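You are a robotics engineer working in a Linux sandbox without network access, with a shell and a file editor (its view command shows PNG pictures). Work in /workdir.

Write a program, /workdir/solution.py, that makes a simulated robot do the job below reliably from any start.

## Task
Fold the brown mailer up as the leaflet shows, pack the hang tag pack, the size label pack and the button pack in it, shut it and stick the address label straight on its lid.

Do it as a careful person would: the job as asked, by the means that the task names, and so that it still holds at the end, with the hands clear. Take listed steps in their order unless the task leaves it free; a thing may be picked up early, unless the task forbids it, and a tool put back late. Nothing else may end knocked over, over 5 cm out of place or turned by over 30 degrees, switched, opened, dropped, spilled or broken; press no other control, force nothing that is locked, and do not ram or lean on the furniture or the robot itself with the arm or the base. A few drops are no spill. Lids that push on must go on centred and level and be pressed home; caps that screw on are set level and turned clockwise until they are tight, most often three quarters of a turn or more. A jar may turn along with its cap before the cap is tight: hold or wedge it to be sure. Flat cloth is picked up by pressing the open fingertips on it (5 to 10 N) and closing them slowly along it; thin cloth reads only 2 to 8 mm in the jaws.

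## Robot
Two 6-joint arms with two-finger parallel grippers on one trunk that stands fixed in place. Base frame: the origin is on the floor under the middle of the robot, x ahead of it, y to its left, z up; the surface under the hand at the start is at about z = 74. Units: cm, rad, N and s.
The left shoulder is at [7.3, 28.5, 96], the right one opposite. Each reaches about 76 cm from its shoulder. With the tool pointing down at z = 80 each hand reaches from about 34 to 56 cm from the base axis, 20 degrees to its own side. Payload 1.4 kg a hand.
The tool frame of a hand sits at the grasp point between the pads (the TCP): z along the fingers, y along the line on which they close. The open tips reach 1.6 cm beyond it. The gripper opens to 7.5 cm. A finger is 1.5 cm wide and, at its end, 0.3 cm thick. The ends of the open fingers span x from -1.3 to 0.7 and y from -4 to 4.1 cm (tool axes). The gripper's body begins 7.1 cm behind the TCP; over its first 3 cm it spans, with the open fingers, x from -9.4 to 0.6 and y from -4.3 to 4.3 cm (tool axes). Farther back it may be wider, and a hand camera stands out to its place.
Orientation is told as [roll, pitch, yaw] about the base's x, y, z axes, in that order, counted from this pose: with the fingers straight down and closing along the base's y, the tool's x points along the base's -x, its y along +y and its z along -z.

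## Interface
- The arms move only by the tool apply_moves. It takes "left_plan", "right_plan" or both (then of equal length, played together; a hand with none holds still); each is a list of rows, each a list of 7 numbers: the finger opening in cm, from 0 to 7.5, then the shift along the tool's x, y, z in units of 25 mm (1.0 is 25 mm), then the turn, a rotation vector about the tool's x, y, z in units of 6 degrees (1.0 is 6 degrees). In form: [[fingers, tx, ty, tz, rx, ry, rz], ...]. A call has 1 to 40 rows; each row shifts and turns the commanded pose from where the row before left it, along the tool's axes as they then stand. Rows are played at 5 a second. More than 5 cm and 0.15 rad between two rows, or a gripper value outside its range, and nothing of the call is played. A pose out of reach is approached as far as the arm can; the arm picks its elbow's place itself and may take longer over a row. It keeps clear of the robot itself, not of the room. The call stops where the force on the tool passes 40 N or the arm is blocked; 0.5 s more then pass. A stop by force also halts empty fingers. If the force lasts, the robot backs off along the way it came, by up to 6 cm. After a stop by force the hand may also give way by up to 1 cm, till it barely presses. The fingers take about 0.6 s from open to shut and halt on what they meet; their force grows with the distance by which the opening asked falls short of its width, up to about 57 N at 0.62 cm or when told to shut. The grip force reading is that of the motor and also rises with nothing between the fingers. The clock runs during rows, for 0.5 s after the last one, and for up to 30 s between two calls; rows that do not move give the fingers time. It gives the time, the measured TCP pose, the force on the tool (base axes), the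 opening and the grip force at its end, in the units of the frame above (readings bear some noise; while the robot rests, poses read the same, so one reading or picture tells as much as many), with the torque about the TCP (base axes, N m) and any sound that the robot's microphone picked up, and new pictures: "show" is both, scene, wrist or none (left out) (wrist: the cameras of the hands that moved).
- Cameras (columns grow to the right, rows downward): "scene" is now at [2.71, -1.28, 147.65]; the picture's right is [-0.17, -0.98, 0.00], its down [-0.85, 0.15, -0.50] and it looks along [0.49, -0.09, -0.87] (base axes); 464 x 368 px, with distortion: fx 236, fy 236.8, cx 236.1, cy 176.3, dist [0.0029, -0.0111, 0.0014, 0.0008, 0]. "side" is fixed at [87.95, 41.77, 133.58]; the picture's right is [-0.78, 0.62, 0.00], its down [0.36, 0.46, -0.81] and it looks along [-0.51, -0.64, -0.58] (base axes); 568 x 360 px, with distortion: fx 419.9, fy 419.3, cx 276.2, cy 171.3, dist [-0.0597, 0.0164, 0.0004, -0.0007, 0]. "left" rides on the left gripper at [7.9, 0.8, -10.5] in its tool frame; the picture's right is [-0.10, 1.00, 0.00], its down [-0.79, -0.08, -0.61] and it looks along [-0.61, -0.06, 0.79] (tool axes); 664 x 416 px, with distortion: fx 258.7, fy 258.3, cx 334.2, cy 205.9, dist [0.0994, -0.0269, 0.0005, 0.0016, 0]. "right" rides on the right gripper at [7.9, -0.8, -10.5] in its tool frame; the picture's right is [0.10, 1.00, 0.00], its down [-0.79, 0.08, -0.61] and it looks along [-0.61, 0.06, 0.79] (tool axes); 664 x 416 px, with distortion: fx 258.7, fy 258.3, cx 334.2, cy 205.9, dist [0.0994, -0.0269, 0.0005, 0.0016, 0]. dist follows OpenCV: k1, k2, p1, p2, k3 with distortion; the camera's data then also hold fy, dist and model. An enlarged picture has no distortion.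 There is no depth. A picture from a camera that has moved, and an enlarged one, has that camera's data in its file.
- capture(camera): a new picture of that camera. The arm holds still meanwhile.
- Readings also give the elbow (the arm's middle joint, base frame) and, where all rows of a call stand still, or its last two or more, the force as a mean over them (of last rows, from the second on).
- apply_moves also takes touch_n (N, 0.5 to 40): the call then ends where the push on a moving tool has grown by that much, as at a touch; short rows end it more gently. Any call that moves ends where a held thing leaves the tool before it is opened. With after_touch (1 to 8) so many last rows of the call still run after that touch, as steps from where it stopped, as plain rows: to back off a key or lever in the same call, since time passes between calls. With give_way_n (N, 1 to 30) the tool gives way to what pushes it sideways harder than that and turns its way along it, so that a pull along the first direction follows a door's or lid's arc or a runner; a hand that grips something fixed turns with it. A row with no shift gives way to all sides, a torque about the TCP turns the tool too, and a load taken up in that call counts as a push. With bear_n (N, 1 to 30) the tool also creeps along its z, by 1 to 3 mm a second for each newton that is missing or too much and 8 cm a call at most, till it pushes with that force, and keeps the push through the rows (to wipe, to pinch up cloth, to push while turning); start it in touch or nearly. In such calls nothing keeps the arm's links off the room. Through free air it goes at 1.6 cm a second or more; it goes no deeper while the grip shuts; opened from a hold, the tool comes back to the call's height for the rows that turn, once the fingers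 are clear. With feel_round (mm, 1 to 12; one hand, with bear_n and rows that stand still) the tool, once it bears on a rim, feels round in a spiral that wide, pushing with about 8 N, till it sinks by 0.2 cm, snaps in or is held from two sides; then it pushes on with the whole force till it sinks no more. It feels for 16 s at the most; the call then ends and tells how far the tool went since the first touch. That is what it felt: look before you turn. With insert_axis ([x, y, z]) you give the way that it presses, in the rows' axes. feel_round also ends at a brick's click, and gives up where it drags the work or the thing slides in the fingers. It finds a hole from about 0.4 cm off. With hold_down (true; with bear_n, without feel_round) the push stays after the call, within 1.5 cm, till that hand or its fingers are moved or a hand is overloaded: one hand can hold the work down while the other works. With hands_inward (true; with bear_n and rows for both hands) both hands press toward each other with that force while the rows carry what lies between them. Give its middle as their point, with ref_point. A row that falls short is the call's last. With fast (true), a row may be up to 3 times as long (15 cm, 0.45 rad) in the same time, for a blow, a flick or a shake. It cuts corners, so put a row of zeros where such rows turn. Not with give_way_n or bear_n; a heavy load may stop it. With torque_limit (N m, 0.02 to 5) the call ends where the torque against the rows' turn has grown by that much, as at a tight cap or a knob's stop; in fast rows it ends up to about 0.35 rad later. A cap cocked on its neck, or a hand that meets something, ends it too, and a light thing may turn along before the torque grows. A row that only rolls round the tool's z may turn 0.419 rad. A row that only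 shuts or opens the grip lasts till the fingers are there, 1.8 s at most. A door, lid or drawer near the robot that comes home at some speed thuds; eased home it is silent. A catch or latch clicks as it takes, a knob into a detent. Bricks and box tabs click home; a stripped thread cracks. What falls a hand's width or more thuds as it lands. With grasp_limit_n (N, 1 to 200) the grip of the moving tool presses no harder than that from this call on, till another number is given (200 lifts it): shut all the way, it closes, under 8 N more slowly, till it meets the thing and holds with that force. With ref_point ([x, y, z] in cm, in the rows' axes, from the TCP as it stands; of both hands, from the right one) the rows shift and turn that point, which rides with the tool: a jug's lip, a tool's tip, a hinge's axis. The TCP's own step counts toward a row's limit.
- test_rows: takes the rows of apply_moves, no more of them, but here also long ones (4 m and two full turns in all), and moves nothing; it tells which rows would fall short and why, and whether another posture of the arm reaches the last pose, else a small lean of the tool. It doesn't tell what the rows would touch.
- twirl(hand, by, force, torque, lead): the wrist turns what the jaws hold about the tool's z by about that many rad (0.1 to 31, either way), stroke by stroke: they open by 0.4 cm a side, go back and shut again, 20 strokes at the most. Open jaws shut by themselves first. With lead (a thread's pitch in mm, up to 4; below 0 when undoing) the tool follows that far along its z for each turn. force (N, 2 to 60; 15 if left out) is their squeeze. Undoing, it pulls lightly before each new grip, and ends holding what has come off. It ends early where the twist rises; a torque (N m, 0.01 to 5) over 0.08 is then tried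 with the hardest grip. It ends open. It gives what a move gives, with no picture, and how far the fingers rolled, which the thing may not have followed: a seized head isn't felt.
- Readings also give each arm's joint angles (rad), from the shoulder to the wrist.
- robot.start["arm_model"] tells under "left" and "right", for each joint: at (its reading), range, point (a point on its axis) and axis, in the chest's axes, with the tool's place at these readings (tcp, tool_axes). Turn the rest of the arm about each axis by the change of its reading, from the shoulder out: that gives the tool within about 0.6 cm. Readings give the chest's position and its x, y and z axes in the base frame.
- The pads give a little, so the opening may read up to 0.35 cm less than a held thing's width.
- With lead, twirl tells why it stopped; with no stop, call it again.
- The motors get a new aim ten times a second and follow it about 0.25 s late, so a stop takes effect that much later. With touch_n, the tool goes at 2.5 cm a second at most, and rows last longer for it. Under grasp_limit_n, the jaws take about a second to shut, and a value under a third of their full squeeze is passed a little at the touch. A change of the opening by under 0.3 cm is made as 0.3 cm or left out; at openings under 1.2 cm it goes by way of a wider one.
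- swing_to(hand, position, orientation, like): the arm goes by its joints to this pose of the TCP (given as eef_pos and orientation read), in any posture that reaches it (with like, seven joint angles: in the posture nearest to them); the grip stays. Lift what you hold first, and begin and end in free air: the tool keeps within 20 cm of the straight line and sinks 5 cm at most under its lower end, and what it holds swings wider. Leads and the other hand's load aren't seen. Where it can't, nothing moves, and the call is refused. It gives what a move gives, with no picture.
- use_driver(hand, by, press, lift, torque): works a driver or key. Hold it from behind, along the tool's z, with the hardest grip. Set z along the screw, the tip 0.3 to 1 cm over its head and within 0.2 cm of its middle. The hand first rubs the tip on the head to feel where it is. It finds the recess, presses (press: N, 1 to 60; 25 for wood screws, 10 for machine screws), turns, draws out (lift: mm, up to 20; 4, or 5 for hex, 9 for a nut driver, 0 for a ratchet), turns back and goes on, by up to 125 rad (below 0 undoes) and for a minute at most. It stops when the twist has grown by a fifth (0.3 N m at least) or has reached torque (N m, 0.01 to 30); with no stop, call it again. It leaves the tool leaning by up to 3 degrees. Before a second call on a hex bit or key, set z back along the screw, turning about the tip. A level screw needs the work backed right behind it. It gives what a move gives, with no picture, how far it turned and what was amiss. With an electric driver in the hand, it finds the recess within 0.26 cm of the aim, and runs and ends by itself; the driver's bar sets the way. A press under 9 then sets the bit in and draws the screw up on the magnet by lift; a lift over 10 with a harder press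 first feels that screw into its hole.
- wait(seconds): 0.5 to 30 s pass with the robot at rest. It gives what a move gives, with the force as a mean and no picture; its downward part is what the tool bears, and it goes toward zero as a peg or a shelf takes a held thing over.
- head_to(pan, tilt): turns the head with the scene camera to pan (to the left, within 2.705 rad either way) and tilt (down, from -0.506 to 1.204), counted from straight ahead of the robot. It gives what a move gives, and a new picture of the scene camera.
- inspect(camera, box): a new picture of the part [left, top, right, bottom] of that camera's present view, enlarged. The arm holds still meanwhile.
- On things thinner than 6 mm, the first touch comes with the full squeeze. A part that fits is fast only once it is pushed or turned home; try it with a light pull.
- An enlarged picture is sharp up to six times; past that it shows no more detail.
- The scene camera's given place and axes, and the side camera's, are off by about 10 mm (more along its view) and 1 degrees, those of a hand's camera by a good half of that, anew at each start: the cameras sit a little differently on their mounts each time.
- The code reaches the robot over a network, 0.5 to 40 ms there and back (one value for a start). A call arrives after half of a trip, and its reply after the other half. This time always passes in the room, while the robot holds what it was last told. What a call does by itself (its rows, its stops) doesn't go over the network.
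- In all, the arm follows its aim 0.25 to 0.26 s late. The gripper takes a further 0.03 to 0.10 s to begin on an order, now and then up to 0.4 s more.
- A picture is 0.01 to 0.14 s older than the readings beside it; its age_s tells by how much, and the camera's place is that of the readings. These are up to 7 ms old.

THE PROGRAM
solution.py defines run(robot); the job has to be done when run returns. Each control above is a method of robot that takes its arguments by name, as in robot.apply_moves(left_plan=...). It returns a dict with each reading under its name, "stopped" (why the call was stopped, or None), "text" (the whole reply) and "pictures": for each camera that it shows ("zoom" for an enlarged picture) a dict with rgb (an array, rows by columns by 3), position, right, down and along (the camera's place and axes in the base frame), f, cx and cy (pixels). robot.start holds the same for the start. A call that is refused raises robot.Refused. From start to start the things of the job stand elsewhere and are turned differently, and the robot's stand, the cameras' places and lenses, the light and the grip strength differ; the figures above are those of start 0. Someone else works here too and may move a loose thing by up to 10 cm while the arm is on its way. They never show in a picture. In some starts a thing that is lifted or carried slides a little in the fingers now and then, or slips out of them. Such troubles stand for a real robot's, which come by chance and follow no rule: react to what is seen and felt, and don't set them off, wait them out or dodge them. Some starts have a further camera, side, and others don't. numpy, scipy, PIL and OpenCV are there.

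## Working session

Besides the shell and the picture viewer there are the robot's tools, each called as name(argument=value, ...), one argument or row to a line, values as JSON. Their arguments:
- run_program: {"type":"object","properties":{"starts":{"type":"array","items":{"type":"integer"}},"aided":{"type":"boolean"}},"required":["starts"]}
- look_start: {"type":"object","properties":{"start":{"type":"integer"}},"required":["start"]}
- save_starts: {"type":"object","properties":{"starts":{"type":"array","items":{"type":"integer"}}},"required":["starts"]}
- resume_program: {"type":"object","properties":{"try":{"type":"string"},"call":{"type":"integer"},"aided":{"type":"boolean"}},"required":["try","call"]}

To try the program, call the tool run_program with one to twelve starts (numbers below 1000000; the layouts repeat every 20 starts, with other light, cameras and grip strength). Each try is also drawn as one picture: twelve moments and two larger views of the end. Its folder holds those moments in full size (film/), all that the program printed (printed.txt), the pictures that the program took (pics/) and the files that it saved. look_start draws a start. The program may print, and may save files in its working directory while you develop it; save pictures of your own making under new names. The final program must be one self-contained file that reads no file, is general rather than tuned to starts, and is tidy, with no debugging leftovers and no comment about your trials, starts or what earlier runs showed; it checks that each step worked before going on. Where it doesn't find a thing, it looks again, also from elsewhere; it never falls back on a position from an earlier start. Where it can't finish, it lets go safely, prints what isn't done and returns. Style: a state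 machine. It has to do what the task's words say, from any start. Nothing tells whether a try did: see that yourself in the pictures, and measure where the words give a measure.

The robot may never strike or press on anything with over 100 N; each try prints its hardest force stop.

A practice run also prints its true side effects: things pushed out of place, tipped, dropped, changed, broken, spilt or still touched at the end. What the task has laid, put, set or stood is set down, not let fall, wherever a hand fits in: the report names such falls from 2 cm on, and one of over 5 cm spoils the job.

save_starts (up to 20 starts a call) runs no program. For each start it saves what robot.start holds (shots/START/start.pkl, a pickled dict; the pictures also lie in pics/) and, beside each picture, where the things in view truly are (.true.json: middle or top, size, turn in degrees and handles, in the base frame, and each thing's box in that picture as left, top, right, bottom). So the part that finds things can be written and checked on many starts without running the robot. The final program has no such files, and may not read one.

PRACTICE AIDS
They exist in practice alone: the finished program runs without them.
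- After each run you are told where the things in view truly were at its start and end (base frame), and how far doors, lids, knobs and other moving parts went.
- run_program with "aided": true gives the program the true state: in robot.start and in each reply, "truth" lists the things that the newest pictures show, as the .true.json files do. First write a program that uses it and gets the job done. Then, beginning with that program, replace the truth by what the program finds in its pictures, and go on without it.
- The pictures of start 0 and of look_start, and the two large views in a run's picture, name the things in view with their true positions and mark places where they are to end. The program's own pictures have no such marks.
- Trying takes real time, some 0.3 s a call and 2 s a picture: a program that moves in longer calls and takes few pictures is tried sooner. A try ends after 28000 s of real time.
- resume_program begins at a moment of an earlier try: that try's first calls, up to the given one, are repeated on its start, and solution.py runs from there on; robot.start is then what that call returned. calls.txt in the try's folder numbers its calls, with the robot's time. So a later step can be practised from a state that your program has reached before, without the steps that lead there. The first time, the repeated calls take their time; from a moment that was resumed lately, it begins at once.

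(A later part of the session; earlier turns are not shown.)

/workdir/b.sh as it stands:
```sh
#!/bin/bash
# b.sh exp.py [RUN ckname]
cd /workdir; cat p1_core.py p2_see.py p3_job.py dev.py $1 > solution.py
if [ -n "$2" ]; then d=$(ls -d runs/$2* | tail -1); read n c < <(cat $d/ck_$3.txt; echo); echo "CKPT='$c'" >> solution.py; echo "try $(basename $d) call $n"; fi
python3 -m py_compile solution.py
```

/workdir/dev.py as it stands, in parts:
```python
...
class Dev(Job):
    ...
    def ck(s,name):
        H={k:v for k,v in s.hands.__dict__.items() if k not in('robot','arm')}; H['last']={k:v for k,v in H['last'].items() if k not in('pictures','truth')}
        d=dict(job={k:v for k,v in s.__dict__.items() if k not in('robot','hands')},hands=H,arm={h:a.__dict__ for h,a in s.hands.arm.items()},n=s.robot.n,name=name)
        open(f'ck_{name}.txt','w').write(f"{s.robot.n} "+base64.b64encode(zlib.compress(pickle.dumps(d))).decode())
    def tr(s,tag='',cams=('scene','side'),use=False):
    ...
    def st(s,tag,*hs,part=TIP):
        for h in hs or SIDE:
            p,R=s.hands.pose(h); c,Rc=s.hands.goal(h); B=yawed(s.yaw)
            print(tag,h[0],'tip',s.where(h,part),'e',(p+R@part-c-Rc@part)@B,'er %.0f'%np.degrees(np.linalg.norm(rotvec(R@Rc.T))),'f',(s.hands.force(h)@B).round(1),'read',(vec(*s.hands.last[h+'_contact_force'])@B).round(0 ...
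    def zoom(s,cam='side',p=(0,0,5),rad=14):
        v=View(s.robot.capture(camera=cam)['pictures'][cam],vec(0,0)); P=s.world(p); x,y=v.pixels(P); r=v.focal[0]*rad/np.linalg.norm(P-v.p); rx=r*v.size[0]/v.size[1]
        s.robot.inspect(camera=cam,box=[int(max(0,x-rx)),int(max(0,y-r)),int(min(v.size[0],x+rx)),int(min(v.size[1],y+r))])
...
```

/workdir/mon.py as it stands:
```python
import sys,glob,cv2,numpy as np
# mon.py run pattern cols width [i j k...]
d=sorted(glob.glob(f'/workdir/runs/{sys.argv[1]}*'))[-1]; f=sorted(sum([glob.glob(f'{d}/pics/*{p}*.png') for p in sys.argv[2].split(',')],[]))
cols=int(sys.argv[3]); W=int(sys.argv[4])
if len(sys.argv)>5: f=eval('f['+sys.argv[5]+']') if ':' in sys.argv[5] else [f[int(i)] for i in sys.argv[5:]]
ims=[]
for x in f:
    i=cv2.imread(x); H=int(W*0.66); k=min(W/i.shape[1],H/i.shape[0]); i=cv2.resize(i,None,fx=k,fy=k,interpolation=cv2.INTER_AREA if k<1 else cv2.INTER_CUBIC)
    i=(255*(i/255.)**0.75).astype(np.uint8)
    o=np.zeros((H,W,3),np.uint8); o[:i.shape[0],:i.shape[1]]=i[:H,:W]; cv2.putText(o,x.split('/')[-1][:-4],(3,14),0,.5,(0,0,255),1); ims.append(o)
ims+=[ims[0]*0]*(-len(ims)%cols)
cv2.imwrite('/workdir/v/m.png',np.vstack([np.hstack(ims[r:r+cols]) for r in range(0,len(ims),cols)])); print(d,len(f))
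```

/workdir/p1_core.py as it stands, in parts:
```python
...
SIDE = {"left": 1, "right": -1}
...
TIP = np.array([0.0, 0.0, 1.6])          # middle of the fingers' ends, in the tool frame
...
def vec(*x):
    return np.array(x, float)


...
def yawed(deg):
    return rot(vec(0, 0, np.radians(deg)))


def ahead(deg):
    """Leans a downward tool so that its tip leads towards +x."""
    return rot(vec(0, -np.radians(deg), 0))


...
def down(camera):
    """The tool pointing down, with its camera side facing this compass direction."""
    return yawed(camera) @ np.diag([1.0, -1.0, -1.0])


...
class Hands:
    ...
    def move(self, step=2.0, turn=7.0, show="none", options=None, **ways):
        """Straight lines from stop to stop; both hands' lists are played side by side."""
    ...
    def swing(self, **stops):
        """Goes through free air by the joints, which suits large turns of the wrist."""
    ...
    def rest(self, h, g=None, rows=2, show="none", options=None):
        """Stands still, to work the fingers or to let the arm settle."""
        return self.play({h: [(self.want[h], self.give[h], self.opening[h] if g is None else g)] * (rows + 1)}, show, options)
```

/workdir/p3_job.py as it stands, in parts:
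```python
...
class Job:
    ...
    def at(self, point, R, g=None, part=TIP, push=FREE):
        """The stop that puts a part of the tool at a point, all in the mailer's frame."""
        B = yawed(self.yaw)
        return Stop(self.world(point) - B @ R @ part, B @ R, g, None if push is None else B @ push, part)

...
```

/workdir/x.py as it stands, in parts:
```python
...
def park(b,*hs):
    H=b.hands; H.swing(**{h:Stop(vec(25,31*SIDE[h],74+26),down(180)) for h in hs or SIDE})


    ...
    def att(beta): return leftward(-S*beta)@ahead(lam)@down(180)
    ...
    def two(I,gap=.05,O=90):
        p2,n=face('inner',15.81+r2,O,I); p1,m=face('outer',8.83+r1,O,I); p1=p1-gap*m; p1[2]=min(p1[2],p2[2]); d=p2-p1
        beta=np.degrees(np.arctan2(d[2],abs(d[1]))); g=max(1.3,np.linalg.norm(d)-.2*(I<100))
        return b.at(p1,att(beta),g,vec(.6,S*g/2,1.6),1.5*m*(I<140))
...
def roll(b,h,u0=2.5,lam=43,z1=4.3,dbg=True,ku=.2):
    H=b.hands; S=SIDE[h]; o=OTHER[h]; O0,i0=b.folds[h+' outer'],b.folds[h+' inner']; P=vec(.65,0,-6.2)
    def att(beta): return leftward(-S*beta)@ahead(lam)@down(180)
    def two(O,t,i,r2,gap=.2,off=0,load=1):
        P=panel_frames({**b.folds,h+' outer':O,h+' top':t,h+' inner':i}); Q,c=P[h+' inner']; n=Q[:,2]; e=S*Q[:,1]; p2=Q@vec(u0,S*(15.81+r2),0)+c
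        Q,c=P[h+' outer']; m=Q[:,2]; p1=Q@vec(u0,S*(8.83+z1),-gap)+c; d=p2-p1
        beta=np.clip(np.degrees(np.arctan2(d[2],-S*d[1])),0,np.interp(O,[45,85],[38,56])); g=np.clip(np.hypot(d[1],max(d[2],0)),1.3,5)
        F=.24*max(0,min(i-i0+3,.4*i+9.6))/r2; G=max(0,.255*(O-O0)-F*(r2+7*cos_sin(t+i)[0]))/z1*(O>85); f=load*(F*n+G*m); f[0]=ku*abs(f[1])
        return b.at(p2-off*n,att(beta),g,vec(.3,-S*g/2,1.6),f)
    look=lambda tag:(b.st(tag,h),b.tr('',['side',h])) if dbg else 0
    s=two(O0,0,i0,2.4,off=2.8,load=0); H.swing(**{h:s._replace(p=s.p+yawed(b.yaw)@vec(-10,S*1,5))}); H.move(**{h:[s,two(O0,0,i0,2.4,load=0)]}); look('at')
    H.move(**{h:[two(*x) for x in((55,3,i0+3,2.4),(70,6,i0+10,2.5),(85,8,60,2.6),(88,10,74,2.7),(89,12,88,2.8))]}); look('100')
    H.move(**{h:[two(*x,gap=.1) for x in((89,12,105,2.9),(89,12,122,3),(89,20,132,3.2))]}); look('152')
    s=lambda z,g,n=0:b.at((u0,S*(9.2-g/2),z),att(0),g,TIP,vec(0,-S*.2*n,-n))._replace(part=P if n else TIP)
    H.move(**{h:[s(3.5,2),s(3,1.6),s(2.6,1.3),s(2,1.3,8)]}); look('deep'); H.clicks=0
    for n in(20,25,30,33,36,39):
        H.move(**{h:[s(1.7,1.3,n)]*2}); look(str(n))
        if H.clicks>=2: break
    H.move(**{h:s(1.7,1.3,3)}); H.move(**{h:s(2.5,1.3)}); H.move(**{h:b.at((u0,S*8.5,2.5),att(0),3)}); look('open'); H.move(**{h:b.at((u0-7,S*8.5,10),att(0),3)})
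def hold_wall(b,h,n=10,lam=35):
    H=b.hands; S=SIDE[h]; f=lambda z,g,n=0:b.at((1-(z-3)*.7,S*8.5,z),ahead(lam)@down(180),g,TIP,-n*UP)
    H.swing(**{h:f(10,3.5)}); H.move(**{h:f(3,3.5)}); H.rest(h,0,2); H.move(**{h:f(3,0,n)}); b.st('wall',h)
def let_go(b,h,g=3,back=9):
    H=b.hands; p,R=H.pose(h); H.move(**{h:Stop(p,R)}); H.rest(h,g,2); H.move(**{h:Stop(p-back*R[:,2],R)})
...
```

```bash
cd /workdir
python3 - <<'EOF'
s=open('xl.py').read()
a=s.index("    s=lambda z,g,n=0:b.at((u0,S*(9.2-g/2)"); e=s.index("def hold_wall")
s=s[:a]+'''    s=lambda z,g,n=0:b.at((u0,S*(9.1-g/2),z),att(0),g,TIP,vec(0,0,-n))._replace(part=P if n else TIP)
    H.move(**{h:[s(3.5,2),s(3,1.6),s(2.6,1.3),s(2,1.3,8)]}); look('deep'); b.ck('deep'+h[0])
    latch(b,h,u0,lam)
def latch(b,h,u0=2.5,lam=43,dbg=True):
    H=b.hands; S=SIDE[h]; P=vec(.65,0,-6.2); R=ahead(lam)@down(180); H.clicks=0
    look=lambda tag:(b.st(tag,h),b.tr('',['side',h])) if dbg else 0
    s=lambda z,g,n=0:b.at((u0,S*8.5,z),R,g,TIP,vec(0,0,-n))._replace(part=P if n else TIP)
    for n in(18,25,30):
        H.move(**{h:[s(1.7,1.3,n)]*2}); look(str(n))
        H.rest(h,0,3,options=dict(grasp_limit_n=12)); look('shut'); H.rest(h,1.3,2,options=dict(grasp_limit_n=200))
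        if H.clicks>=2: break
    H.move(**{h:s(1.7,1.3,3)}); H.move(**{h:s(2.5,1.3)}); H.move(**{h:b.at((u0,S*8.5,2.5),R,3)}); look('open'); H.move(**{h:b.at((u0-7,S*8.5,10),R,3)})
'''+s[e:]
open('xl.py','w').write(s)
EOF
cat > x1.py <<'EOF'
def run(robot):
    b=Dev(robot); H=b.hands
    roll(b,'right')
    if H.clicks<2: return
    let_go(b,'left'); park(b); b.tr('',['scene','side','right','left'],True); b.ck('R')
    hold_wall(b,'right'); roll(b,'left'); let_go(b,'right'); park(b); b.tr('',['scene','side','right','left'],True); b.ck('L'); b.zoom('scene')
EOF
cat xl.py x1.py > x.py; ./b.sh x.py 065 B
```

```text
try 065_start9 call 539
```

resume_program(
  try="065_start9",
  call=539,
  aided=true,
)

```text
start 9: the program ran to its end; ended at 721 s after 43 calls; force stops 0; side effects: parcel left back ear is still touched; picture: runs/072_start9/film.png
truly, at the start (base frame, cm): brown mailer middle [39.2, 0.7, 74.1], turned -84.0 degrees; hang tag pack middle [48.7, -31.8, 74.8], turned 155.0 degrees; brown mailer inside top [39.6, 0.7, 74.3], turned -84.0 degrees; size label pack middle [55.3, -17.5, 74.8], turned -117.0 degrees; button pack middle [30.2, -20.9, 74.8], turned -93.0 degrees; address label middle [50.1, 25.4, 81.5], turned -56.0 degrees; brown mailer left front ear middle [29.4, 10.7, 74.1], turned to -0.0 degrees (shut 90.0, open 0.0); brown mailer left outer wall middle [37.9, 12.6, 74.1], turned to -0.0 degrees (shut 90.0, open 0.0); brown mailer left wall top middle [37.5, 16.1, 74.1], turned to 0.0 degrees (shut 90.0, open 0.0); brown mailer right inner wall middle [41.2, -18.1, 74.1], turned to 0.0 degrees (shut 90.0, open 0.0); brown mailer front wall middle [30.4, -0.2, 74.1], turned to 0.0 degrees (shut 90.0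, open 0.0); brown mailer left inner wall middle [37.1, 19.5, 74.1], turned to 0.0 degrees (shut 90.0, open 0.0); brown mailer right front ear middle [31.7, -11.2, 74.1], turned to -0.0 degrees (shut 90.0, open 0.0); brown mailer right wall top middle [40.8, -14.7, 74.1], turned to 0.0 degrees (shut 90.0, open 0.0); brown mailer right outer wall middle [40.4, -11.2, 74.1], turned to -0.0 degrees (shut 90.0, open 0.0); brown mailer left back ear middle [46.6, 12.5, 74.1], turned to 0.0 degrees (shut 90.0, open 0.0)
truly, at the end (base frame, cm): brown mailer middle [39.2, -4.6, 74.1], turned -87.0 degrees; hang tag pack middle [48.7, -31.8, 74.8], turned 155.0 degrees; brown mailer inside top [39.6, -4.6, 74.3], turned -87.0 degrees; size label pack middle [55.5, -23.6, 74.8], turned -112.0 degrees; button pack middle [27.8, -24.1, 74.8], turned -94.0 degrees; address label middle [50.1, 25.4, 81.5], turned -56.0 degrees; brown mailer left back ear middle [42.1, 3.9, 77.3], turned to 94.2 degrees (shut 90.0, open 0.0); brown mailer left outer wall middle [38.5, 6.7, 76.1], turned to 37.2 degrees (shut 90.0, open 0.0); brown mailer left front ear middle [35.2, 3.8, 77.4], turned to 86.5 degrees (shut 90.0, open 0.0); brown mailer left wall top middle [38.4, 9.5, 78.2], turned to -0.8 degrees (shut 90.0, open 0.0); brown mailer right inner wall middle [39.7, -14.3, 80.6], turned to 73.8 degrees (shut 90.0, open 0.0); brown mailer left inner wall middle [38.3, 10.2, 81.4], turned to 44.3 degrees (shut 90.0, open 0.0); brown mailer right front ear middle [36.1, -13.5, 77.5], turned to 86.5 degrees (shut 90.0, open 0.0); brown mailer right wall top middle [39.9, -17.3, 79.5], turned to 39.6 degrees (shut 90.0, open 0.0); brown mailer left lid wing middle [45.0, 5.7, 85.9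], turned to 0.2 degrees (shut 90.0, open 0.0); brown mailer back wall middle [45.0, -4.3, 77.3], turned to 86.1 degrees (shut 90.0, open 0.0)
truly, parts that move: brown mailer left front ear turns from 90 (shut) to 0 (open) degrees: -0 at the start, -0 to 86.6 on the way, 86.5 at the end; brown mailer left outer wall turns from 90 (shut) to 0 (open) degrees: -0 at the start, -0 to 37.4 on the way, 37.2 at the end; brown mailer left wall top turns from 90 (shut) to 0 (open) degrees: 0 at the start, -0.8 to 0 on the way, -0.8 at the end; brown mailer right inner wall turns from 90 (shut) to 0 (open) degrees: 0 at the start, 0 to 134.6 on the way, 73.8 at the end; brown mailer front wall turns from 90 (shut) to 0 (open) degrees: 0 at the start, 0 to 82.9 on the way, 82.9 at the end; brown mailer left inner wall turns from 90 (shut) to 0 (open) degrees: 0 at the start, 0 to 44.3 on the way, 44.3 at the end; brown mailer right front ear turns from 90 (shut) to 0 (open) degrees: -0 at the start, -0 to 90.9 on the way, 86.5 at the end; brown mailer right wall top turns from 90 (shut) to 0 (open) degrees: 0 at the start, 0 to 70 on the way, 39.6 at the end
at r tip [  2.75 -16.94   5.69] e [ 0.03 -0.25 -0.14] er 0 f [ 0.   0.2 -0.1] read [ 2. -1. -2.] g 5.02
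>>  ([39.4, -4.5, 74.1], 5.0, 0) B=86 lfe=87 lbe=93 lo=37 lt=-1 li=44 ro=43 ri=34
100 r tip [ 2.89 -7.76  5.76] e [ 0.17  0.   -0.04] er 0 f [-1.2 -0.8 -2.7] read [-1.  1.  2.] g 4.03
>>  ([39.4, -4.5, 74.1], 5.0, 0) lfe=87 rfe=90 lbe=93 rbe=91 lo=37 lt=-1 li=44 ro=90 rt=13 ri=98
152 r tip [ 2.75 -7.59  4.76] e [0.03 0.51 0.18] er 2 f [ 0.5  0.5 -2.3] read [-2. -1.  3.] g 2.05
>>  ([39.4, -4.4, 74.1], 5.0, 0) lfe=87 rfe=90 lbe=93 rbe=90 lo=37 lt=-1 li=44 ro=90 rt=16 ri=135
   STOP 551 stopped in row 6 (right hand): the held thing left the tool; the commanded pose is now the measured one
deep r tip [ 2.75 -8.3   2.15] e [0.25 0.15 0.15] er 1 f [ 0.8 -0.3 -7.1] read [ 1. -1.  5.] g 1.34
>>  ([39.4, -4.7, 74.2], 5.0, 0) lfe=87 rfe=90 lbe=93 rbe=90 lo=37 lt=-1 li=44 ro=90 rt=52 ri=122
   STOP 555 stopped in row 3 (right hand): the held thing left the tool; the commanded pose is now the measured one
18 r tip [ 2.49 -8.41  1.73] e [-0.01  0.09  0.03] er 1 f [  2.7  -0.7 -16.6] read [ 0.  0. 16.] g 1.31
>>  ([39.5, -4.8, 74.1], 5.0, 0) lfe=87 rfe=90 lbe=93 rbe=90 lo=37 lt=-1 li=44 ro=90 rt=60 ri=116
shut r tip [ 2.52 -8.64  1.66] e [ 0.02 -0.14 -0.04] er 1 f [  2.   -0.5 -15.8] read [-0. -1. 17.] g 0.86
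>>  ([39.5, -4.8, 74.1], 5.0, 0) lfe=87 rfe=90 lbe=93 rbe=90 lo=37 lt=-1 li=44 ro=90 rt=64 ri=116
25 r tip [ 2.12 -8.61  1.39] e [-0.38 -0.11 -0.31] er 0 f [  4.   -0.8 -22.8] read [-1. -1. 24.] g 1.28
>>  ([39.5, -4.8, 74.1], 5.0, 0) lfe=87 rfe=90 lbe=93 rbe=90 lo=37 lt=-1 li=44 ro=90 rt=70 ri=107
shut r tip [ 2.15 -8.72  1.4 ] e [-0.35 -0.22 -0.3 ] er 0 f [  3.8  -0.8 -22.6] read [-1. -2. 24.] g 1.12
>>  ([39.5, -4.8, 74.1], 5.0, 0) lfe=87 rfe=90 lbe=93 rbe=90 lo=37 lt=-1 li=44 ro=90 rt=70 ri=108
30 r tip [ 1.97 -8.71  1.06] e [-0.53 -0.21 -0.64] er 0 f [  2.5  -1.2 -24.7] read [-1. -2. 28.] g 1.34
>>  ([39.5, -4.8, 74.1], 5.0, 0) lfe=87 rfe=90 lbe=93 rbe=90 lo=37 lt=-1 li=44 ro=90 rt=70 ri=108
shut r tip [ 1.96 -8.79  1.04] e [-0.54 -0.29 -0.66] er 1 f [  2.8  -1.3 -24.7] read [-3. -4. 29.] g 1.06
>>  ([39.5, -4.8, 74.1], 5.0, 0) lfe=87 rfe=91 lbe=93 rbe=91 lo=37 lt=-1 li=44 ro=90 rt=69 ri=109
open r tip [ 2.06 -8.26  2.02] e [-0.44  0.24 -0.48] er 1 f [-0.  -0.7  1.7] read [ 1. -0. -1.] g 3.04
>>  ([39.4, -4.7, 74.1], 5.0, 0) lfe=87 rfe=89 lbe=93 rbe=89 lo=37 lt=-1 li=44 ro=89 rt=56 ri=109
```

```bash
cd /workdir; python3 - <<'EOF'
s=open('xl.py').read()
a=s.index("    for n in(18,25,30):"); e=s.index("    H.move(**{h:s(1.7,1.3,3)})")
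s=s[:a]+'''    H.move(**{h:[s(1.7,1.3,12)]*2}); H.rest(h,.9,2); look('12')
    for n in(18,24,29,33,36):
        H.move(**{h:[s(1.7,.9,n)]*2}); look(str(n))
        if H.clicks>=2: break
'''+s[e:]
open('xl.py','w').write(s)
EOF
sed -i "s/    roll(b,'right')/    latch(b,'right')/" x1.py
cat xl.py x1.py > x.py; ./b.sh x.py 072 deepr
```

```text
try 072_start9 call 554
```

resume_program(
  try="072_start9",
  call=554,
  aided=true,
)

```text
start 9: the program crashed; ended at 727 s after 32 calls; force stops 0; side effects: parcel right side is still touched; parcel right inner is still touched; picture: runs/073_start9/film.png
truly, at the start (base frame, cm): brown mailer middle [39.2, 0.7, 74.1], turned -84.0 degrees; hang tag pack middle [48.7, -31.8, 74.8], turned 155.0 degrees; brown mailer inside top [39.6, 0.7, 74.3], turned -84.0 degrees; size label pack middle [55.3, -17.5, 74.8], turned -117.0 degrees; button pack middle [30.2, -20.9, 74.8], turned -93.0 degrees; address label middle [50.1, 25.4, 81.5], turned -56.0 degrees; brown mailer left front ear middle [29.4, 10.7, 74.1], turned to -0.0 degrees (shut 90.0, open 0.0); brown mailer left outer wall middle [37.9, 12.6, 74.1], turned to -0.0 degrees (shut 90.0, open 0.0); brown mailer left wall top middle [37.5, 16.1, 74.1], turned to 0.0 degrees (shut 90.0, open 0.0); brown mailer right inner wall middle [41.2, -18.1, 74.1], turned to 0.0 degrees (shut 90.0, open 0.0); brown mailer front wall middle [30.4, -0.2, 74.1], turned to 0.0 degrees (shut 90.0, open 0.0); brown mailer left inner wall middle [37.1, 19.5, 74.1], turned to 0.0 degrees (shut 90.0, open 0.0); brown mailer right front ear middle [31.7, -11.2, 74.1], turned to -0.0 degrees (shut 90.0, open 0.0); brown mailer right wall top middle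 [40.8, -14.7, 74.1], turned to 0.0 degrees (shut 90.0, open 0.0); brown mailer right outer wall middle [40.4, -11.2, 74.1], turned to -0.0 degrees (shut 90.0, open 0.0); brown mailer left back ear middle [46.6, 12.5, 74.1], turned to 0.0 degrees (shut 90.0, open 0.0)
truly, at the end (base frame, cm): brown mailer middle [39.4, -4.7, 74.1], turned -85.0 degrees; hang tag pack middle [48.7, -31.8, 74.8], turned 155.0 degrees; brown mailer inside top [39.8, -4.7, 74.3], turned -85.0 degrees; size label pack middle [55.5, -23.6, 74.8], turned -112.0 degrees; button pack middle [27.8, -24.1, 74.8], turned -94.0 degrees; address label middle [50.1, 25.4, 81.5], turned -56.0 degrees; brown mailer right inner wall middle [40.1, -12.8, 77.5], turned to 100.6 degrees (shut 90.0, open 0.0); brown mailer right outer wall middle [40.2, -13.5, 77.3], turned to 90.0 degrees (shut 90.0, open 0.0); brown mailer right wall top middle [40.2, -13.1, 80.5], turned to 79.8 degrees (shut 90.0, open 0.0); brown mailer right front ear middle [36.9, -13.4, 77.3], turned to 89.6 degrees (shut 90.0, open 0.0); brown mailer right back ear middle [43.5, -12.9, 77.3], turned to 89.6 degrees (shut 90.0, open 0.0); brown mailer front wall middle [33.7, -5.2, 77.3], turned to 87.7 degrees (shut 90.0, open 0.0); brown mailer right lid wing middle [46.7, -14.1, 86.0], turned to 0.4 degrees (shut 90.0, open 0.0); brown mailer back wall middle [45.2, -4.2, 77.3], turned to 86.1 degrees (shut 90.0, open 0.0); brown mailer lid middle [45.8, -4.1, 85.9], turned to 0.1 degrees (shut 90.0, open 0.0); brown mailer left front ear middle [35.4, 3.6, 77.3], turned to 86.5 degrees (shut 90.0, open 0.0)
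truly, parts that move: brown mailer left front ear turns from 90 (shut) to 0 (open) degrees: -0 at the start, -0 to 86.6 on the way, 86.5 at the end; brown mailer left outer wall turns from 90 (shut) to 0 (open) degrees: -0 at the start, -0 to 37.4 on the way, 37.4 at the end; brown mailer left wall top turns from 90 (shut) to 0 (open) degrees: 0 at the start, -0.8 to 0 on the way, -0.8 at the end; brown mailer right inner wall turns from 90 (shut) to 0 (open) degrees: 0 at the start, 0 to 134.6 on the way, 100.6 at the end; brown mailer front wall turns from 90 (shut) to 0 (open) degrees: 0 at the start, 0 to 87.7 on the way, 87.7 at the end; brown mailer left inner wall turns from 90 (shut) to 0 (open) degrees: 0 at the start, 0 to 44.3 on the way, 44.2 at the end; brown mailer right front ear turns from 90 (shut) to 0 (open) degrees: -0 at the start, -0 to 90.1 on the way, 89.6 at the end; brown mailer right wall top turns from 90 (shut) to 0 (open) degrees: 0 at the start, 0 to 80.3 on the way, 79.8 at the end
12 r tip [ 2.53 -8.45  1.76] e [0.03 0.05 0.06] er 0 f [  2.   -0.4 -11.3] read [2. 1. 8.] g 0.93
>>  ([39.4, -4.7, 74.1], 5.0, 0) lfe=87 rfe=90 lbe=93 rbe=90 lo=37 lt=-1 li=44 ro=90 rt=59 ri=120
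   STOP 559 stopped in row 2 (right hand): the held thing left the tool; the commanded pose is now the measured one
18 r tip [ 2.44 -8.56  1.63] e [-0.06 -0.06 -0.07] er 0 f [  3.4  -0.3 -16.9] read [-1. -1. 14.] g 0.93
>>  ([39.5, -4.7, 74.1], 5.0, 0) lfe=87 rfe=90 lbe=93 rbe=90 lo=37 lt=-1 li=44 ro=90 rt=67 ri=113
   SOUND 563 heard: click, click
24 r tip [ 2.23 -8.69  1.36] e [-0.28 -0.19 -0.34] er 1 f [  3.6  -0.6 -21.2] read [-0. -1. 22.] g 0.93
>>  ([39.5, -4.7, 74.1], 5.0, 0) lfe=87 rfe=90 lbe=93 rbe=90 lo=37 lt=-1 li=44 ro=90 rt=80 ri=100
open r tip [ 1.87 -8.54  1.94] e [-0.63 -0.04 -0.55] er 2 f [ 1.1 -0.2  0.6] read [-0. -0. -0.] g 3.04
>>  ([39.4, -4.7, 74.2], 5.0, 0) lfe=87 rfe=90 lbe=93 rbe=90 lo=37 lt=-1 li=44 ro=90 rt=80 ri=99
>>  ([39.4, -4.8, 74.1], 5.0, 0) rfe=90 rbe=90 lt=-1 li=44 ro=90 rt=80 ri=99
wall r tip [ 0.86 -8.43  3.05] e [-0.14  0.07  0.06] er 0 f [  0.5   0.  -11. ] read [-3. -0. 14.] g 0.86
Traceback (most recent call last):
  File "solution.py", line 950, in run
    hold_wall(b,'right'); roll(b,'left'); let_go(b,'right'); park(b); b.tr('',['scene','side','right','left'],True); b.ck('L'); b.zoom('scene')
                          ~~~~^^^^^^^^^^
  File "solution.py", line 925, in roll
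    s=two(O0,0,i0,2.4,off=2.8,load=0); H.swing(**{h:s._replace(p=s.p+yawed(b.yaw)@vec(-10,S*1,5))}); H.move(**{h:[s,two(O0,0,i0,2.4,load=0)]}); look('at')
                                       ~~~~~~~^^^^^^^^^^^^^^^^^^^^^^^^^^^^^^^^^^^^^^^^^^^^^^^^^^^^^
  File "solution.py", line 252, in swing
    tracks[h] = [(self.want[h], self.give[h], g), (self.solve(h, p, R, self.want[h]), np.zeros(6), g)]
                                                   ~~~~~~~~~~^^^^^^^^^^^^^^^^^^^^^^^
  File "solution.py", line 226, in solve
    raise Trouble(f"the {h} hand does not reach {np.round(p, 1)}")
<run_path>.Trouble: the left hand does not reach [29.9 17.2 84.9]
```

```bash
cd /workdir
python3 - <<'EOF'
s=open('xl.py').read()
s=s.replace("H.swing(**{h:s._replace(p=s.p+yawed(b.yaw)@vec(-10,S*1,5))}); H.move(**{h:[s,two(","H.swing(**{h:s._replace(p=s.p+yawed(b.yaw)@vec(-3,S*3,7))}); H.move(**{h:[s._replace(p=s.p+yawed(b.yaw)@vec(-2,S*2.5,1)),s,two(")
s=s.replace("""    for n in(18,24,29,33,36):
        H.move(**{h:[s(1.7,.9,n)]*2}); look(str(n))
        if H.clicks>=2: break
""","""    for n in(18,24,29,33,36):
        H.move(**{h:[s(1.7,.9,n)]*2}); look(str(n))
        if H.clicks>=2 and n>30: break
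""")
open('xl.py','w').write(s)
EOF
cat xl.py x1.py > x.py; ./b.sh x.py 072 deepr
```

```text
try 072_start9 call 554
```

resume_program(
  try="072_start9",
  call=554,
  aided=true,
)

```text
start 9: the program ran to its end; ended at 767 s after 92 calls; force stops 0; side effects: none; picture: runs/074_start9/film.png
truly, at the start (base frame, cm): brown mailer middle [39.2, 0.7, 74.1], turned -84.0 degrees; hang tag pack middle [48.7, -31.8, 74.8], turned 155.0 degrees; brown mailer inside top [39.6, 0.7, 74.3], turned -84.0 degrees; size label pack middle [55.3, -17.5, 74.8], turned -117.0 degrees; button pack middle [30.2, -20.9, 74.8], turned -93.0 degrees; address label middle [50.1, 25.4, 81.5], turned -56.0 degrees; brown mailer left front ear middle [29.4, 10.7, 74.1], turned to -0.0 degrees (shut 90.0, open 0.0); brown mailer left outer wall middle [37.9, 12.6, 74.1], turned to -0.0 degrees (shut 90.0, open 0.0); brown mailer left wall top middle [37.5, 16.1, 74.1], turned to 0.0 degrees (shut 90.0, open 0.0); brown mailer right inner wall middle [41.2, -18.1, 74.1], turned to 0.0 degrees (shut 90.0, open 0.0); brown mailer front wall middle [30.4, -0.2, 74.1], turned to 0.0 degrees (shut 90.0, open 0.0); brown mailer left inner wall middle [37.1, 19.5, 74.1], turned to 0.0 degrees (shut 90.0, open 0.0); brown mailer right front ear middle [31.7, -11.2, 74.1], turned to -0.0 degrees (shut 90.0, open 0.0); brown mailer right wall top middle [40.8, -14.7, 74.1], turned to 0.0 degrees (shut 90.0, open 0.0); brown mailer right outer wall middle [40.4, -11.2, 74.1], turned to -0.0 degrees (shut 90.0, open 0.0); brown mailer left back ear middle [46.6, 12.5, 74.1], turned to 0.0 degrees (shut 90.0, open 0.0)
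truly, at the end (base frame, cm): brown mailer middle [39.7, -4.9, 74.1], turned -85.0 degrees; hang tag pack middle [48.7, -31.8, 74.8], turned 155.0 degrees; brown mailer inside top [40.1, -4.9, 74.3], turned -85.0 degrees; size label pack middle [55.5, -23.6, 74.8], turned -112.0 degrees; button pack middle [27.8, -24.1, 74.8], turned -94.0 degrees; address label middle [50.1, 25.4, 81.5], turned -56.0 degrees; brown mailer right wall top middle [40.5, -13.4, 80.5], turned to 86.2 degrees (shut 90.0, open 0.0); brown mailer right front ear middle [37.3, -13.7, 77.2], turned to 89.5 degrees (shut 90.0, open 0.0); brown mailer right lid wing middle [46.9, -14.3, 86.0], turned to 0.4 degrees (shut 90.0, open 0.0); brown mailer left wall top middle [38.5, 7.8, 79.5], turned to 35.9 degrees (shut 90.0, open 0.0); brown mailer right outer wall middle [40.5, -13.7, 77.3], turned to 89.5 degrees (shut 90.0, open 0.0); brown mailer right inner wall middle [40.5, -13.0, 77.4], turned to 93.1 degrees (shut 90.0, open 0.0); yellow t-shirt middle [36.0, 52.3, 76.6], its own corners (two of the hem, then the upper outer ends) [[41.6, 56.8, 76.0], [41.3, 53.6, 74.5], [35.7, 55.1, 74.5], [41.4, 41.9, 74.5]], the middle of its top edge [32.6, 50.7, 74.8], 23% lying open; brown mailer left lid wing middle [45.1, 5.7, 86.0], turned to 0.2 degrees (shut 90.0, open 0.0); brown mailer left inner wall middle [38.8, 4.8, 80.5], turned to 78.5 degrees (shut 90.0, open 0.0); brown mailer right back ear middle [43.8, -13.1, 77.3], turned to 89.5 degrees (shut 90.0, open 0.0)
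truly, parts that move: brown mailer left front ear turns from 90 (shut) to 0 (open) degrees: -0 at the start, -0 to 90.1 on the way, 86.8 at the end; brown mailer left outer wall turns from 90 (shut) to 0 (open) degrees: -0 at the start, -0 to 90.4 on the way, 51.8 at the end; brown mailer left wall top turns from 90 (shut) to 0 (open) degrees: 0 at the start, -0.8 to 67 on the way, 35.9 at the end; brown mailer right inner wall turns from 90 (shut) to 0 (open) degrees: 0 at the start, 0 to 122.5 on the way, 93.1 at the end; brown mailer front wall turns from 90 (shut) to 0 (open) degrees: 0 at the start, 0 to 88.1 on the way, 88.1 at the end; brown mailer left inner wall turns from 90 (shut) to 0 (open) degrees: 0 at the start, 0 to 139.3 on the way, 78.5 at the end; brown mailer right front ear turns from 90 (shut) to 0 (open) degrees: -0 at the start, -0 to 90 on the way, 89.5 at the end; brown mailer right wall top turns from 90 (shut) to 0 (open) degrees: 0 at the start, 0 to 88.1 on the way, 86.2 at the end
] g 4.9
>>  ([39.5, -4.8, 74.1], 5.0, 0) F=88 rfe=90 lbe=86 rbe=90 lo=37 lt=-1 li=45 ro=90 rt=88 ri=93
100 l tip [2.49 7.9  5.36] e [-0.23  0.14 -0.44] er 1 f [-0.3  0.3 -3.3] read [-0.  0.  4.] g 4.06
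>>  ([39.5, -4.8, 74.1], 5.0, 0) lfe=89 rfe=90 lbe=89 rbe=90 lo=88 lt=9 li=112 ro=90 rt=88 ri=93
   STOP 601 stopped in row 6 (left hand): the held thing left the tool; the commanded pose is now the measured one
152 l tip [2.43 7.77 4.54] e [-0.29 -0.33 -0.03] er 1 f [ 1.2 -1.2 -2. ] read [-1.  3.  3.] g 1.98
>>  ([39.5, -4.8, 74.1], 5.0, 0) lfe=90 rfe=90 lbe=90 rbe=90 lo=90 lt=14 li=139 ro=90 rt=88 ri=93
deep l tip [2.85 8.08 2.98] e [ 0.35 -0.37  0.98] er 2 f [  3.7  -1.5 -11.8] read [-3.  1. 12.] g 1.38
>>  ([39.6, -4.8, 74.1], 5.0, 0) lfe=90 rfe=90 lbe=90 rbe=90 lo=90 lt=46 li=126 ro=90 rt=88 ri=93
   STOP 608 stopped in row 2 (left hand): the held thing left the tool; the commanded pose is now the measured one
   STOP 610 stopped in row 2 (left hand): the held thing left the tool; the commanded pose is now the measured one
12 l tip [2.72 8.12 1.5 ] e [ 0.22 -0.38 -0.2 ] er 1 f [-0.8  1.6 -7.6] read [-1.  1. 11.] g 0.83
>>  ([39.7, -4.9, 74.1], 5.0, 0) B=86 lfe=90 rfe=90 lbe=90 lo=90 lt=58 li=121 ro=90 rt=88 ri=93
18 l tip [2.5  8.11 1.29] e [ 0.   -0.39 -0.41] er 1 f [  0.3   2.  -12.2] read [ 1. -1. 16.] g 0.83
>>  ([39.7, -4.9, 74.1], 5.0, 0) B=86 lfe=90 rfe=90 lbe=90 lo=90 lt=58 li=121 ro=90 rt=88 ri=93
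24 l tip [2.27 8.27 0.99] e [-0.23 -0.23 -0.71] er 1 f [  0.9   2.5 -16.4] read [ 0. -2. 21.] g 0.83
>>  ([39.7, -4.9, 74.1], 5.0, 0) B=86 lfe=90 rfe=90 lbe=90 lo=90 lt=59 li=121 ro=90 rt=88 ri=93
29 l tip [2.13 8.25 0.72] e [-0.37 -0.25 -0.98] er 1 f [  1.1   3.2 -19.4] read [-0. -1. 25.] g 0.83
>>  ([39.7, -4.9, 74.1], 5.0, 0) B=86 lfe=90 rfe=90 lbe=90 lo=90 lt=59 li=121 ro=90 rt=88 ri=93
33 l tip [1.94 8.33 0.34] e [-0.56 -0.16 -1.36] er 1 f [  0.5   4.  -21.1] read [ 1. -5. 27.] g 0.83
>>  ([39.7, -4.9, 74.1], 5.0, 0) B=86 lfe=90 rfe=90 lbe=90 lo=90 lt=59 li=121 ro=90 rt=88 ri=93
36 l tip [1.82 8.28 0.25] e [-0.68 -0.22 -1.45] er 1 f [  1.    4.2 -23.5] read [ 3. -5. 30.] g 0.83
>>  ([39.7, -4.9, 74.1], 5.0, 0) B=86 lfe=90 rfe=90 lbe=90 lo=90 lt=59 li=121 ro=90 rt=88 ri=93
open l tip [2.33 8.08 2.  ] e [-0.17 -0.42 -0.5 ] er 2 f [-2.2  2.4  4.1] read [ 0. -1. -1.] g 3.04
>>  ([39.7, -4.9, 74.2], 5.0, 0) B=87 lfe=90 rfe=90 lbe=90 lo=90 lt=52 li=115 ro=90 rt=88 ri=93
>>  ([39.7, -4.9, 74.1], 5.0, 0) rfe=90 rbe=90 lo=52 lt=36 li=78 ro=90 rt=86 ri=93
```

```bash
cd /workdir; python3 - <<'EOF'
s=open('xl.py').read()
a=s.index("    H.move(**{h:[s(1.7,1.3,12)]*2}); H.rest(h,.9,2)"); e=s.index("def hold_wall")
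s=s[:a]+'''    H.move(**{h:[s(1.7,1.3,12)]*2}); look('12'); H.rest(h,0,4,options=dict(grasp_limit_n=4)); look('shut'); print(H.last[h+'_grasp_force'])
    for n in(18,24,29,33,36):
        H.move(**{h:[s(1.7,0,n)]*2}); look(str(n))
        if H.clicks>=2 and n>30: break
    H.move(**{h:s(1.7,1.3,3)},options=dict(grasp_limit_n=200)); H.move(**{h:s(2.5,1.3)}); H.move(**{h:b.at((u0,S*8.5,2.5),R,3)}); look('open'); H.move(**{h:b.at((u0-7,S*8.5,10),R,3)})
'''+s[e:]
open('xl.py','w').write(s)
EOF
cat > x1.py <<'EOF'
def run(robot):
    b=Dev(robot); H=b.hands
    latch(b,'left'); let_go(b,'right'); park(b); b.tr('',['scene','side','right','left'],True); b.ck('L'); b.zoom('scene')
EOF
cat xl.py x1.py > x.py; ./b.sh x.py 074 deepl
```

```text
try 074_start9 call 607
```

resume_program(
  try="074_start9",
  call=607,
  aided=true,
)

```text
start 9: the program ran to its end; ended at 766 s after 40 calls; force stops 0; side effects: none; picture: runs/075_start9/film.png
truly, at the start (base frame, cm): brown mailer middle [39.2, 0.7, 74.1], turned -84.0 degrees; hang tag pack middle [48.7, -31.8, 74.8], turned 155.0 degrees; brown mailer inside top [39.6, 0.7, 74.3], turned -84.0 degrees; size label pack middle [55.3, -17.5, 74.8], turned -117.0 degrees; button pack middle [30.2, -20.9, 74.8], turned -93.0 degrees; address label middle [50.1, 25.4, 81.5], turned -56.0 degrees; brown mailer left front ear middle [29.4, 10.7, 74.1], turned to -0.0 degrees (shut 90.0, open 0.0); brown mailer left outer wall middle [37.9, 12.6, 74.1], turned to -0.0 degrees (shut 90.0, open 0.0); brown mailer left wall top middle [37.5, 16.1, 74.1], turned to 0.0 degrees (shut 90.0, open 0.0); brown mailer right inner wall middle [41.2, -18.1, 74.1], turned to 0.0 degrees (shut 90.0, open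 0.0); brown mailer front wall middle [30.4, -0.2, 74.1], turned to 0.0 degrees (shut 90.0, open 0.0); brown mailer left inner wall middle [37.1, 19.5, 74.1], turned to 0.0 degrees (shut 90.0, open 0.0); brown mailer right front ear middle [31.7, -11.2, 74.1], turned to -0.0 degrees (shut 90.0, open 0.0); brown mailer right wall top middle [40.8, -14.7, 74.1], turned to 0.0 degrees (shut 90.0, open 0.0); brown mailer right outer wall middle [40.4, -11.2, 74.1], turned to -0.0 degrees (shut 90.0, open 0.0); brown mailer left back ear middle [46.6, 12.5, 74.1], turned to 0.0 degrees (shut 90.0, open 0.0)
truly, at the end (base frame, cm): brown mailer middle [39.7, -4.9, 74.1], turned -85.0 degrees; hang tag pack middle [48.7, -31.8, 74.8], turned 155.0 degrees; brown mailer inside top [40.1, -4.9, 74.3], turned -85.0 degrees; size label pack middle [55.5, -23.6, 74.8], turned -112.0 degrees; button pack middle [27.8, -24.1, 74.8], turned -94.0 degrees; address label middle [50.1, 25.4, 81.5], turned -56.0 degrees; brown mailer right wall top middle [40.4, -13.4, 80.5], turned to 86.3 degrees (shut 90.0, open 0.0); brown mailer right lid wing middle [46.4, -14.4, 86.0], turned to 0.4 degrees (shut 90.0, open 0.0); brown mailer right outer wall middle [40.4, -13.7, 77.3], turned to 89.6 degrees (shut 90.0, open 0.0); brown mailer right inner wall middle [40.4, -13.0, 77.4], turned to 93.0 degrees (shut 90.0, open 0.0); yellow t-shirt middle [36.0, 52.3, 76.6], its own corners (two of the hem, then the upper outer ends) [[41.6, 56.8, 76.0], [41.3, 53.6, 74.5], [35.7, 55.1, 74.5], [41.4, 41.9, 74.5]], the middle of its top edge [32.6, 50.7, 74.8], 23% lying open; brown mailer left lid wing middle [44.6, 5.6, 86.0], turned to 0.2 degrees (shut 90.0, open 0.0); brown mailer left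 wall top middle [38.9, 3.6, 80.5], turned to 79.4 degrees (shut 90.0, open 0.0); brown mailer right back ear middle [43.6, -13.1, 77.2], turned to 89.5 degrees (shut 90.0, open 0.0); brown mailer tuck flap middle [45.6, -4.4, 94.2], turned to -0.0 degrees (shut 90.0, open 0.0); brown mailer front wall middle [34.0, -5.4, 77.3], turned to 88.9 degrees (shut 90.0, open 0.0)
truly, parts that move: brown mailer left front ear turns from 90 (shut) to 0 (open) degrees: -0 at the start, -0 to 90.1 on the way, 89.5 at the end; brown mailer left outer wall turns from 90 (shut) to 0 (open) degrees: -0 at the start, -0 to 90.4 on the way, 89.6 at the end; brown mailer left wall top turns from 90 (shut) to 0 (open) degrees: 0 at the start, -0.8 to 80.4 on the way, 79.4 at the end; brown mailer right inner wall turns from 90 (shut) to 0 (open) degrees: 0 at the start, 0 to 122.5 on the way, 93 at the end; brown mailer front wall turns from 90 (shut) to 0 (open) degrees: 0 at the start, 0 to 88.9 on the way, 88.9 at the end; brown mailer left inner wall turns from 90 (shut) to 0 (open) degrees: 0 at the start, 0 to 139.3 on the way, 99.8 at the end; brown mailer right front ear turns from 90 (shut) to 0 (open) degrees: -0 at the start, -0 to 90 on the way, 89.5 at the end; brown mailer right wall top turns from 90 (shut) to 0 (open) degrees: 0 at the start, 0 to 88.1 on the way, 86.3 at the end
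   STOP 608 stopped in row 2 (left hand): the held thing left the tool; the commanded pose is now the measured one
12 l tip [2.72 7.93 1.57] e [ 0.22 -0.57 -0.14] er 1 f [-0.8  2.  -7.5] read [ 2. -4. 12.] g 1.28
>>  ([39.7, -4.9, 74.1], 5.0, 0) F=88 B=86 lfe=90 rfe=90 lo=90 lt=53 li=122 ro=90 rt=88 ri=93
shut l tip [2.63 8.12 1.52] e [ 0.13 -0.38 -0.18] er 1 f [-0.7  1.9 -7.8] read [ 1. -2.  8.] g 0.9
>>  ([39.7, -4.9, 74.1], 5.0, 0) F=88 B=86 lfe=90 rfe=90 lo=90 lt=60 li=120 ro=90 rt=88 ri=93
6.0
18 l tip [2.51 8.16 1.27] e [ 0.01 -0.34 -0.43] er 1 f [  0.    2.3 -11.8] read [ 1. -1. 14.] g 0.9
>>  ([39.7, -4.9, 74.1], 5.0, 0) F=88 B=86 lfe=90 rfe=90 lo=90 lt=60 li=119 ro=90 rt=88 ri=93
24 l tip [2.2  8.27 0.87] e [-0.3  -0.23 -0.83] er 1 f [  0.8   2.7 -15.8] read [ 0. -1. 21.] g 0.9
>>  ([39.7, -4.9, 74.1], 5.0, 0) F=88 B=86 lfe=90 rfe=90 lo=90 lt=67 li=113 ro=90 rt=88 ri=93
29 l tip [2.04 8.24 0.6 ] e [-0.46 -0.26 -1.1 ] er 1 f [  1.    3.2 -19. ] read [ 2. -3. 24.] g 0.93
>>  ([39.7, -4.9, 74.1], 5.0, 0) F=88 B=86 lfe=90 rfe=90 lo=90 lt=74 li=106 ro=90 rt=88 ri=93
33 l tip [1.84 8.32 0.16] e [-0.66 -0.17 -1.54] er 1 f [  0.4   3.9 -20.3] read [ 2. -4. 28.] g 0.93
>>  ([39.7, -4.9, 74.1], 5.0, 0) F=88 B=86 lfe=90 rfe=90 lo=90 lt=76 li=104 ro=90 rt=88 ri=93
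36 l tip [1.76 8.29 0.05] e [-0.74 -0.21 -1.65] er 1 f [  0.5   4.4 -22.4] read [ 2. -6. 29.] g 0.93
>>  ([39.7, -4.9, 74.1], 5.0, 0) F=88 B=86 lfe=90 rfe=90 lo=90 lt=78 li=102 ro=90 rt=88 ri=93
   SOUND 630 heard: click, click
open l tip [2.09 8.61 1.82] e [-0.41  0.11 -0.67] er 1 f [-1.1  1.1  3.1] read [ 1. -1. -0.] g 3.01
>>  ([39.7, -4.9, 74.2], 5.0, 0) F=89 lfe=90 rfe=90 lo=90 lt=80 li=100 ro=90 rt=88 ri=93
>>  ([39.7, -4.9, 74.1], 5.0, 0) F=89 lfe=90 rfe=90 rbe=90 lt=79 ro=90 rt=86 ri=93
```

```bash
cd /workdir
python3 mon.py 075 side,zoom,scene 2 760 -4:
```

```text
/workdir/runs/075_start9 4
```

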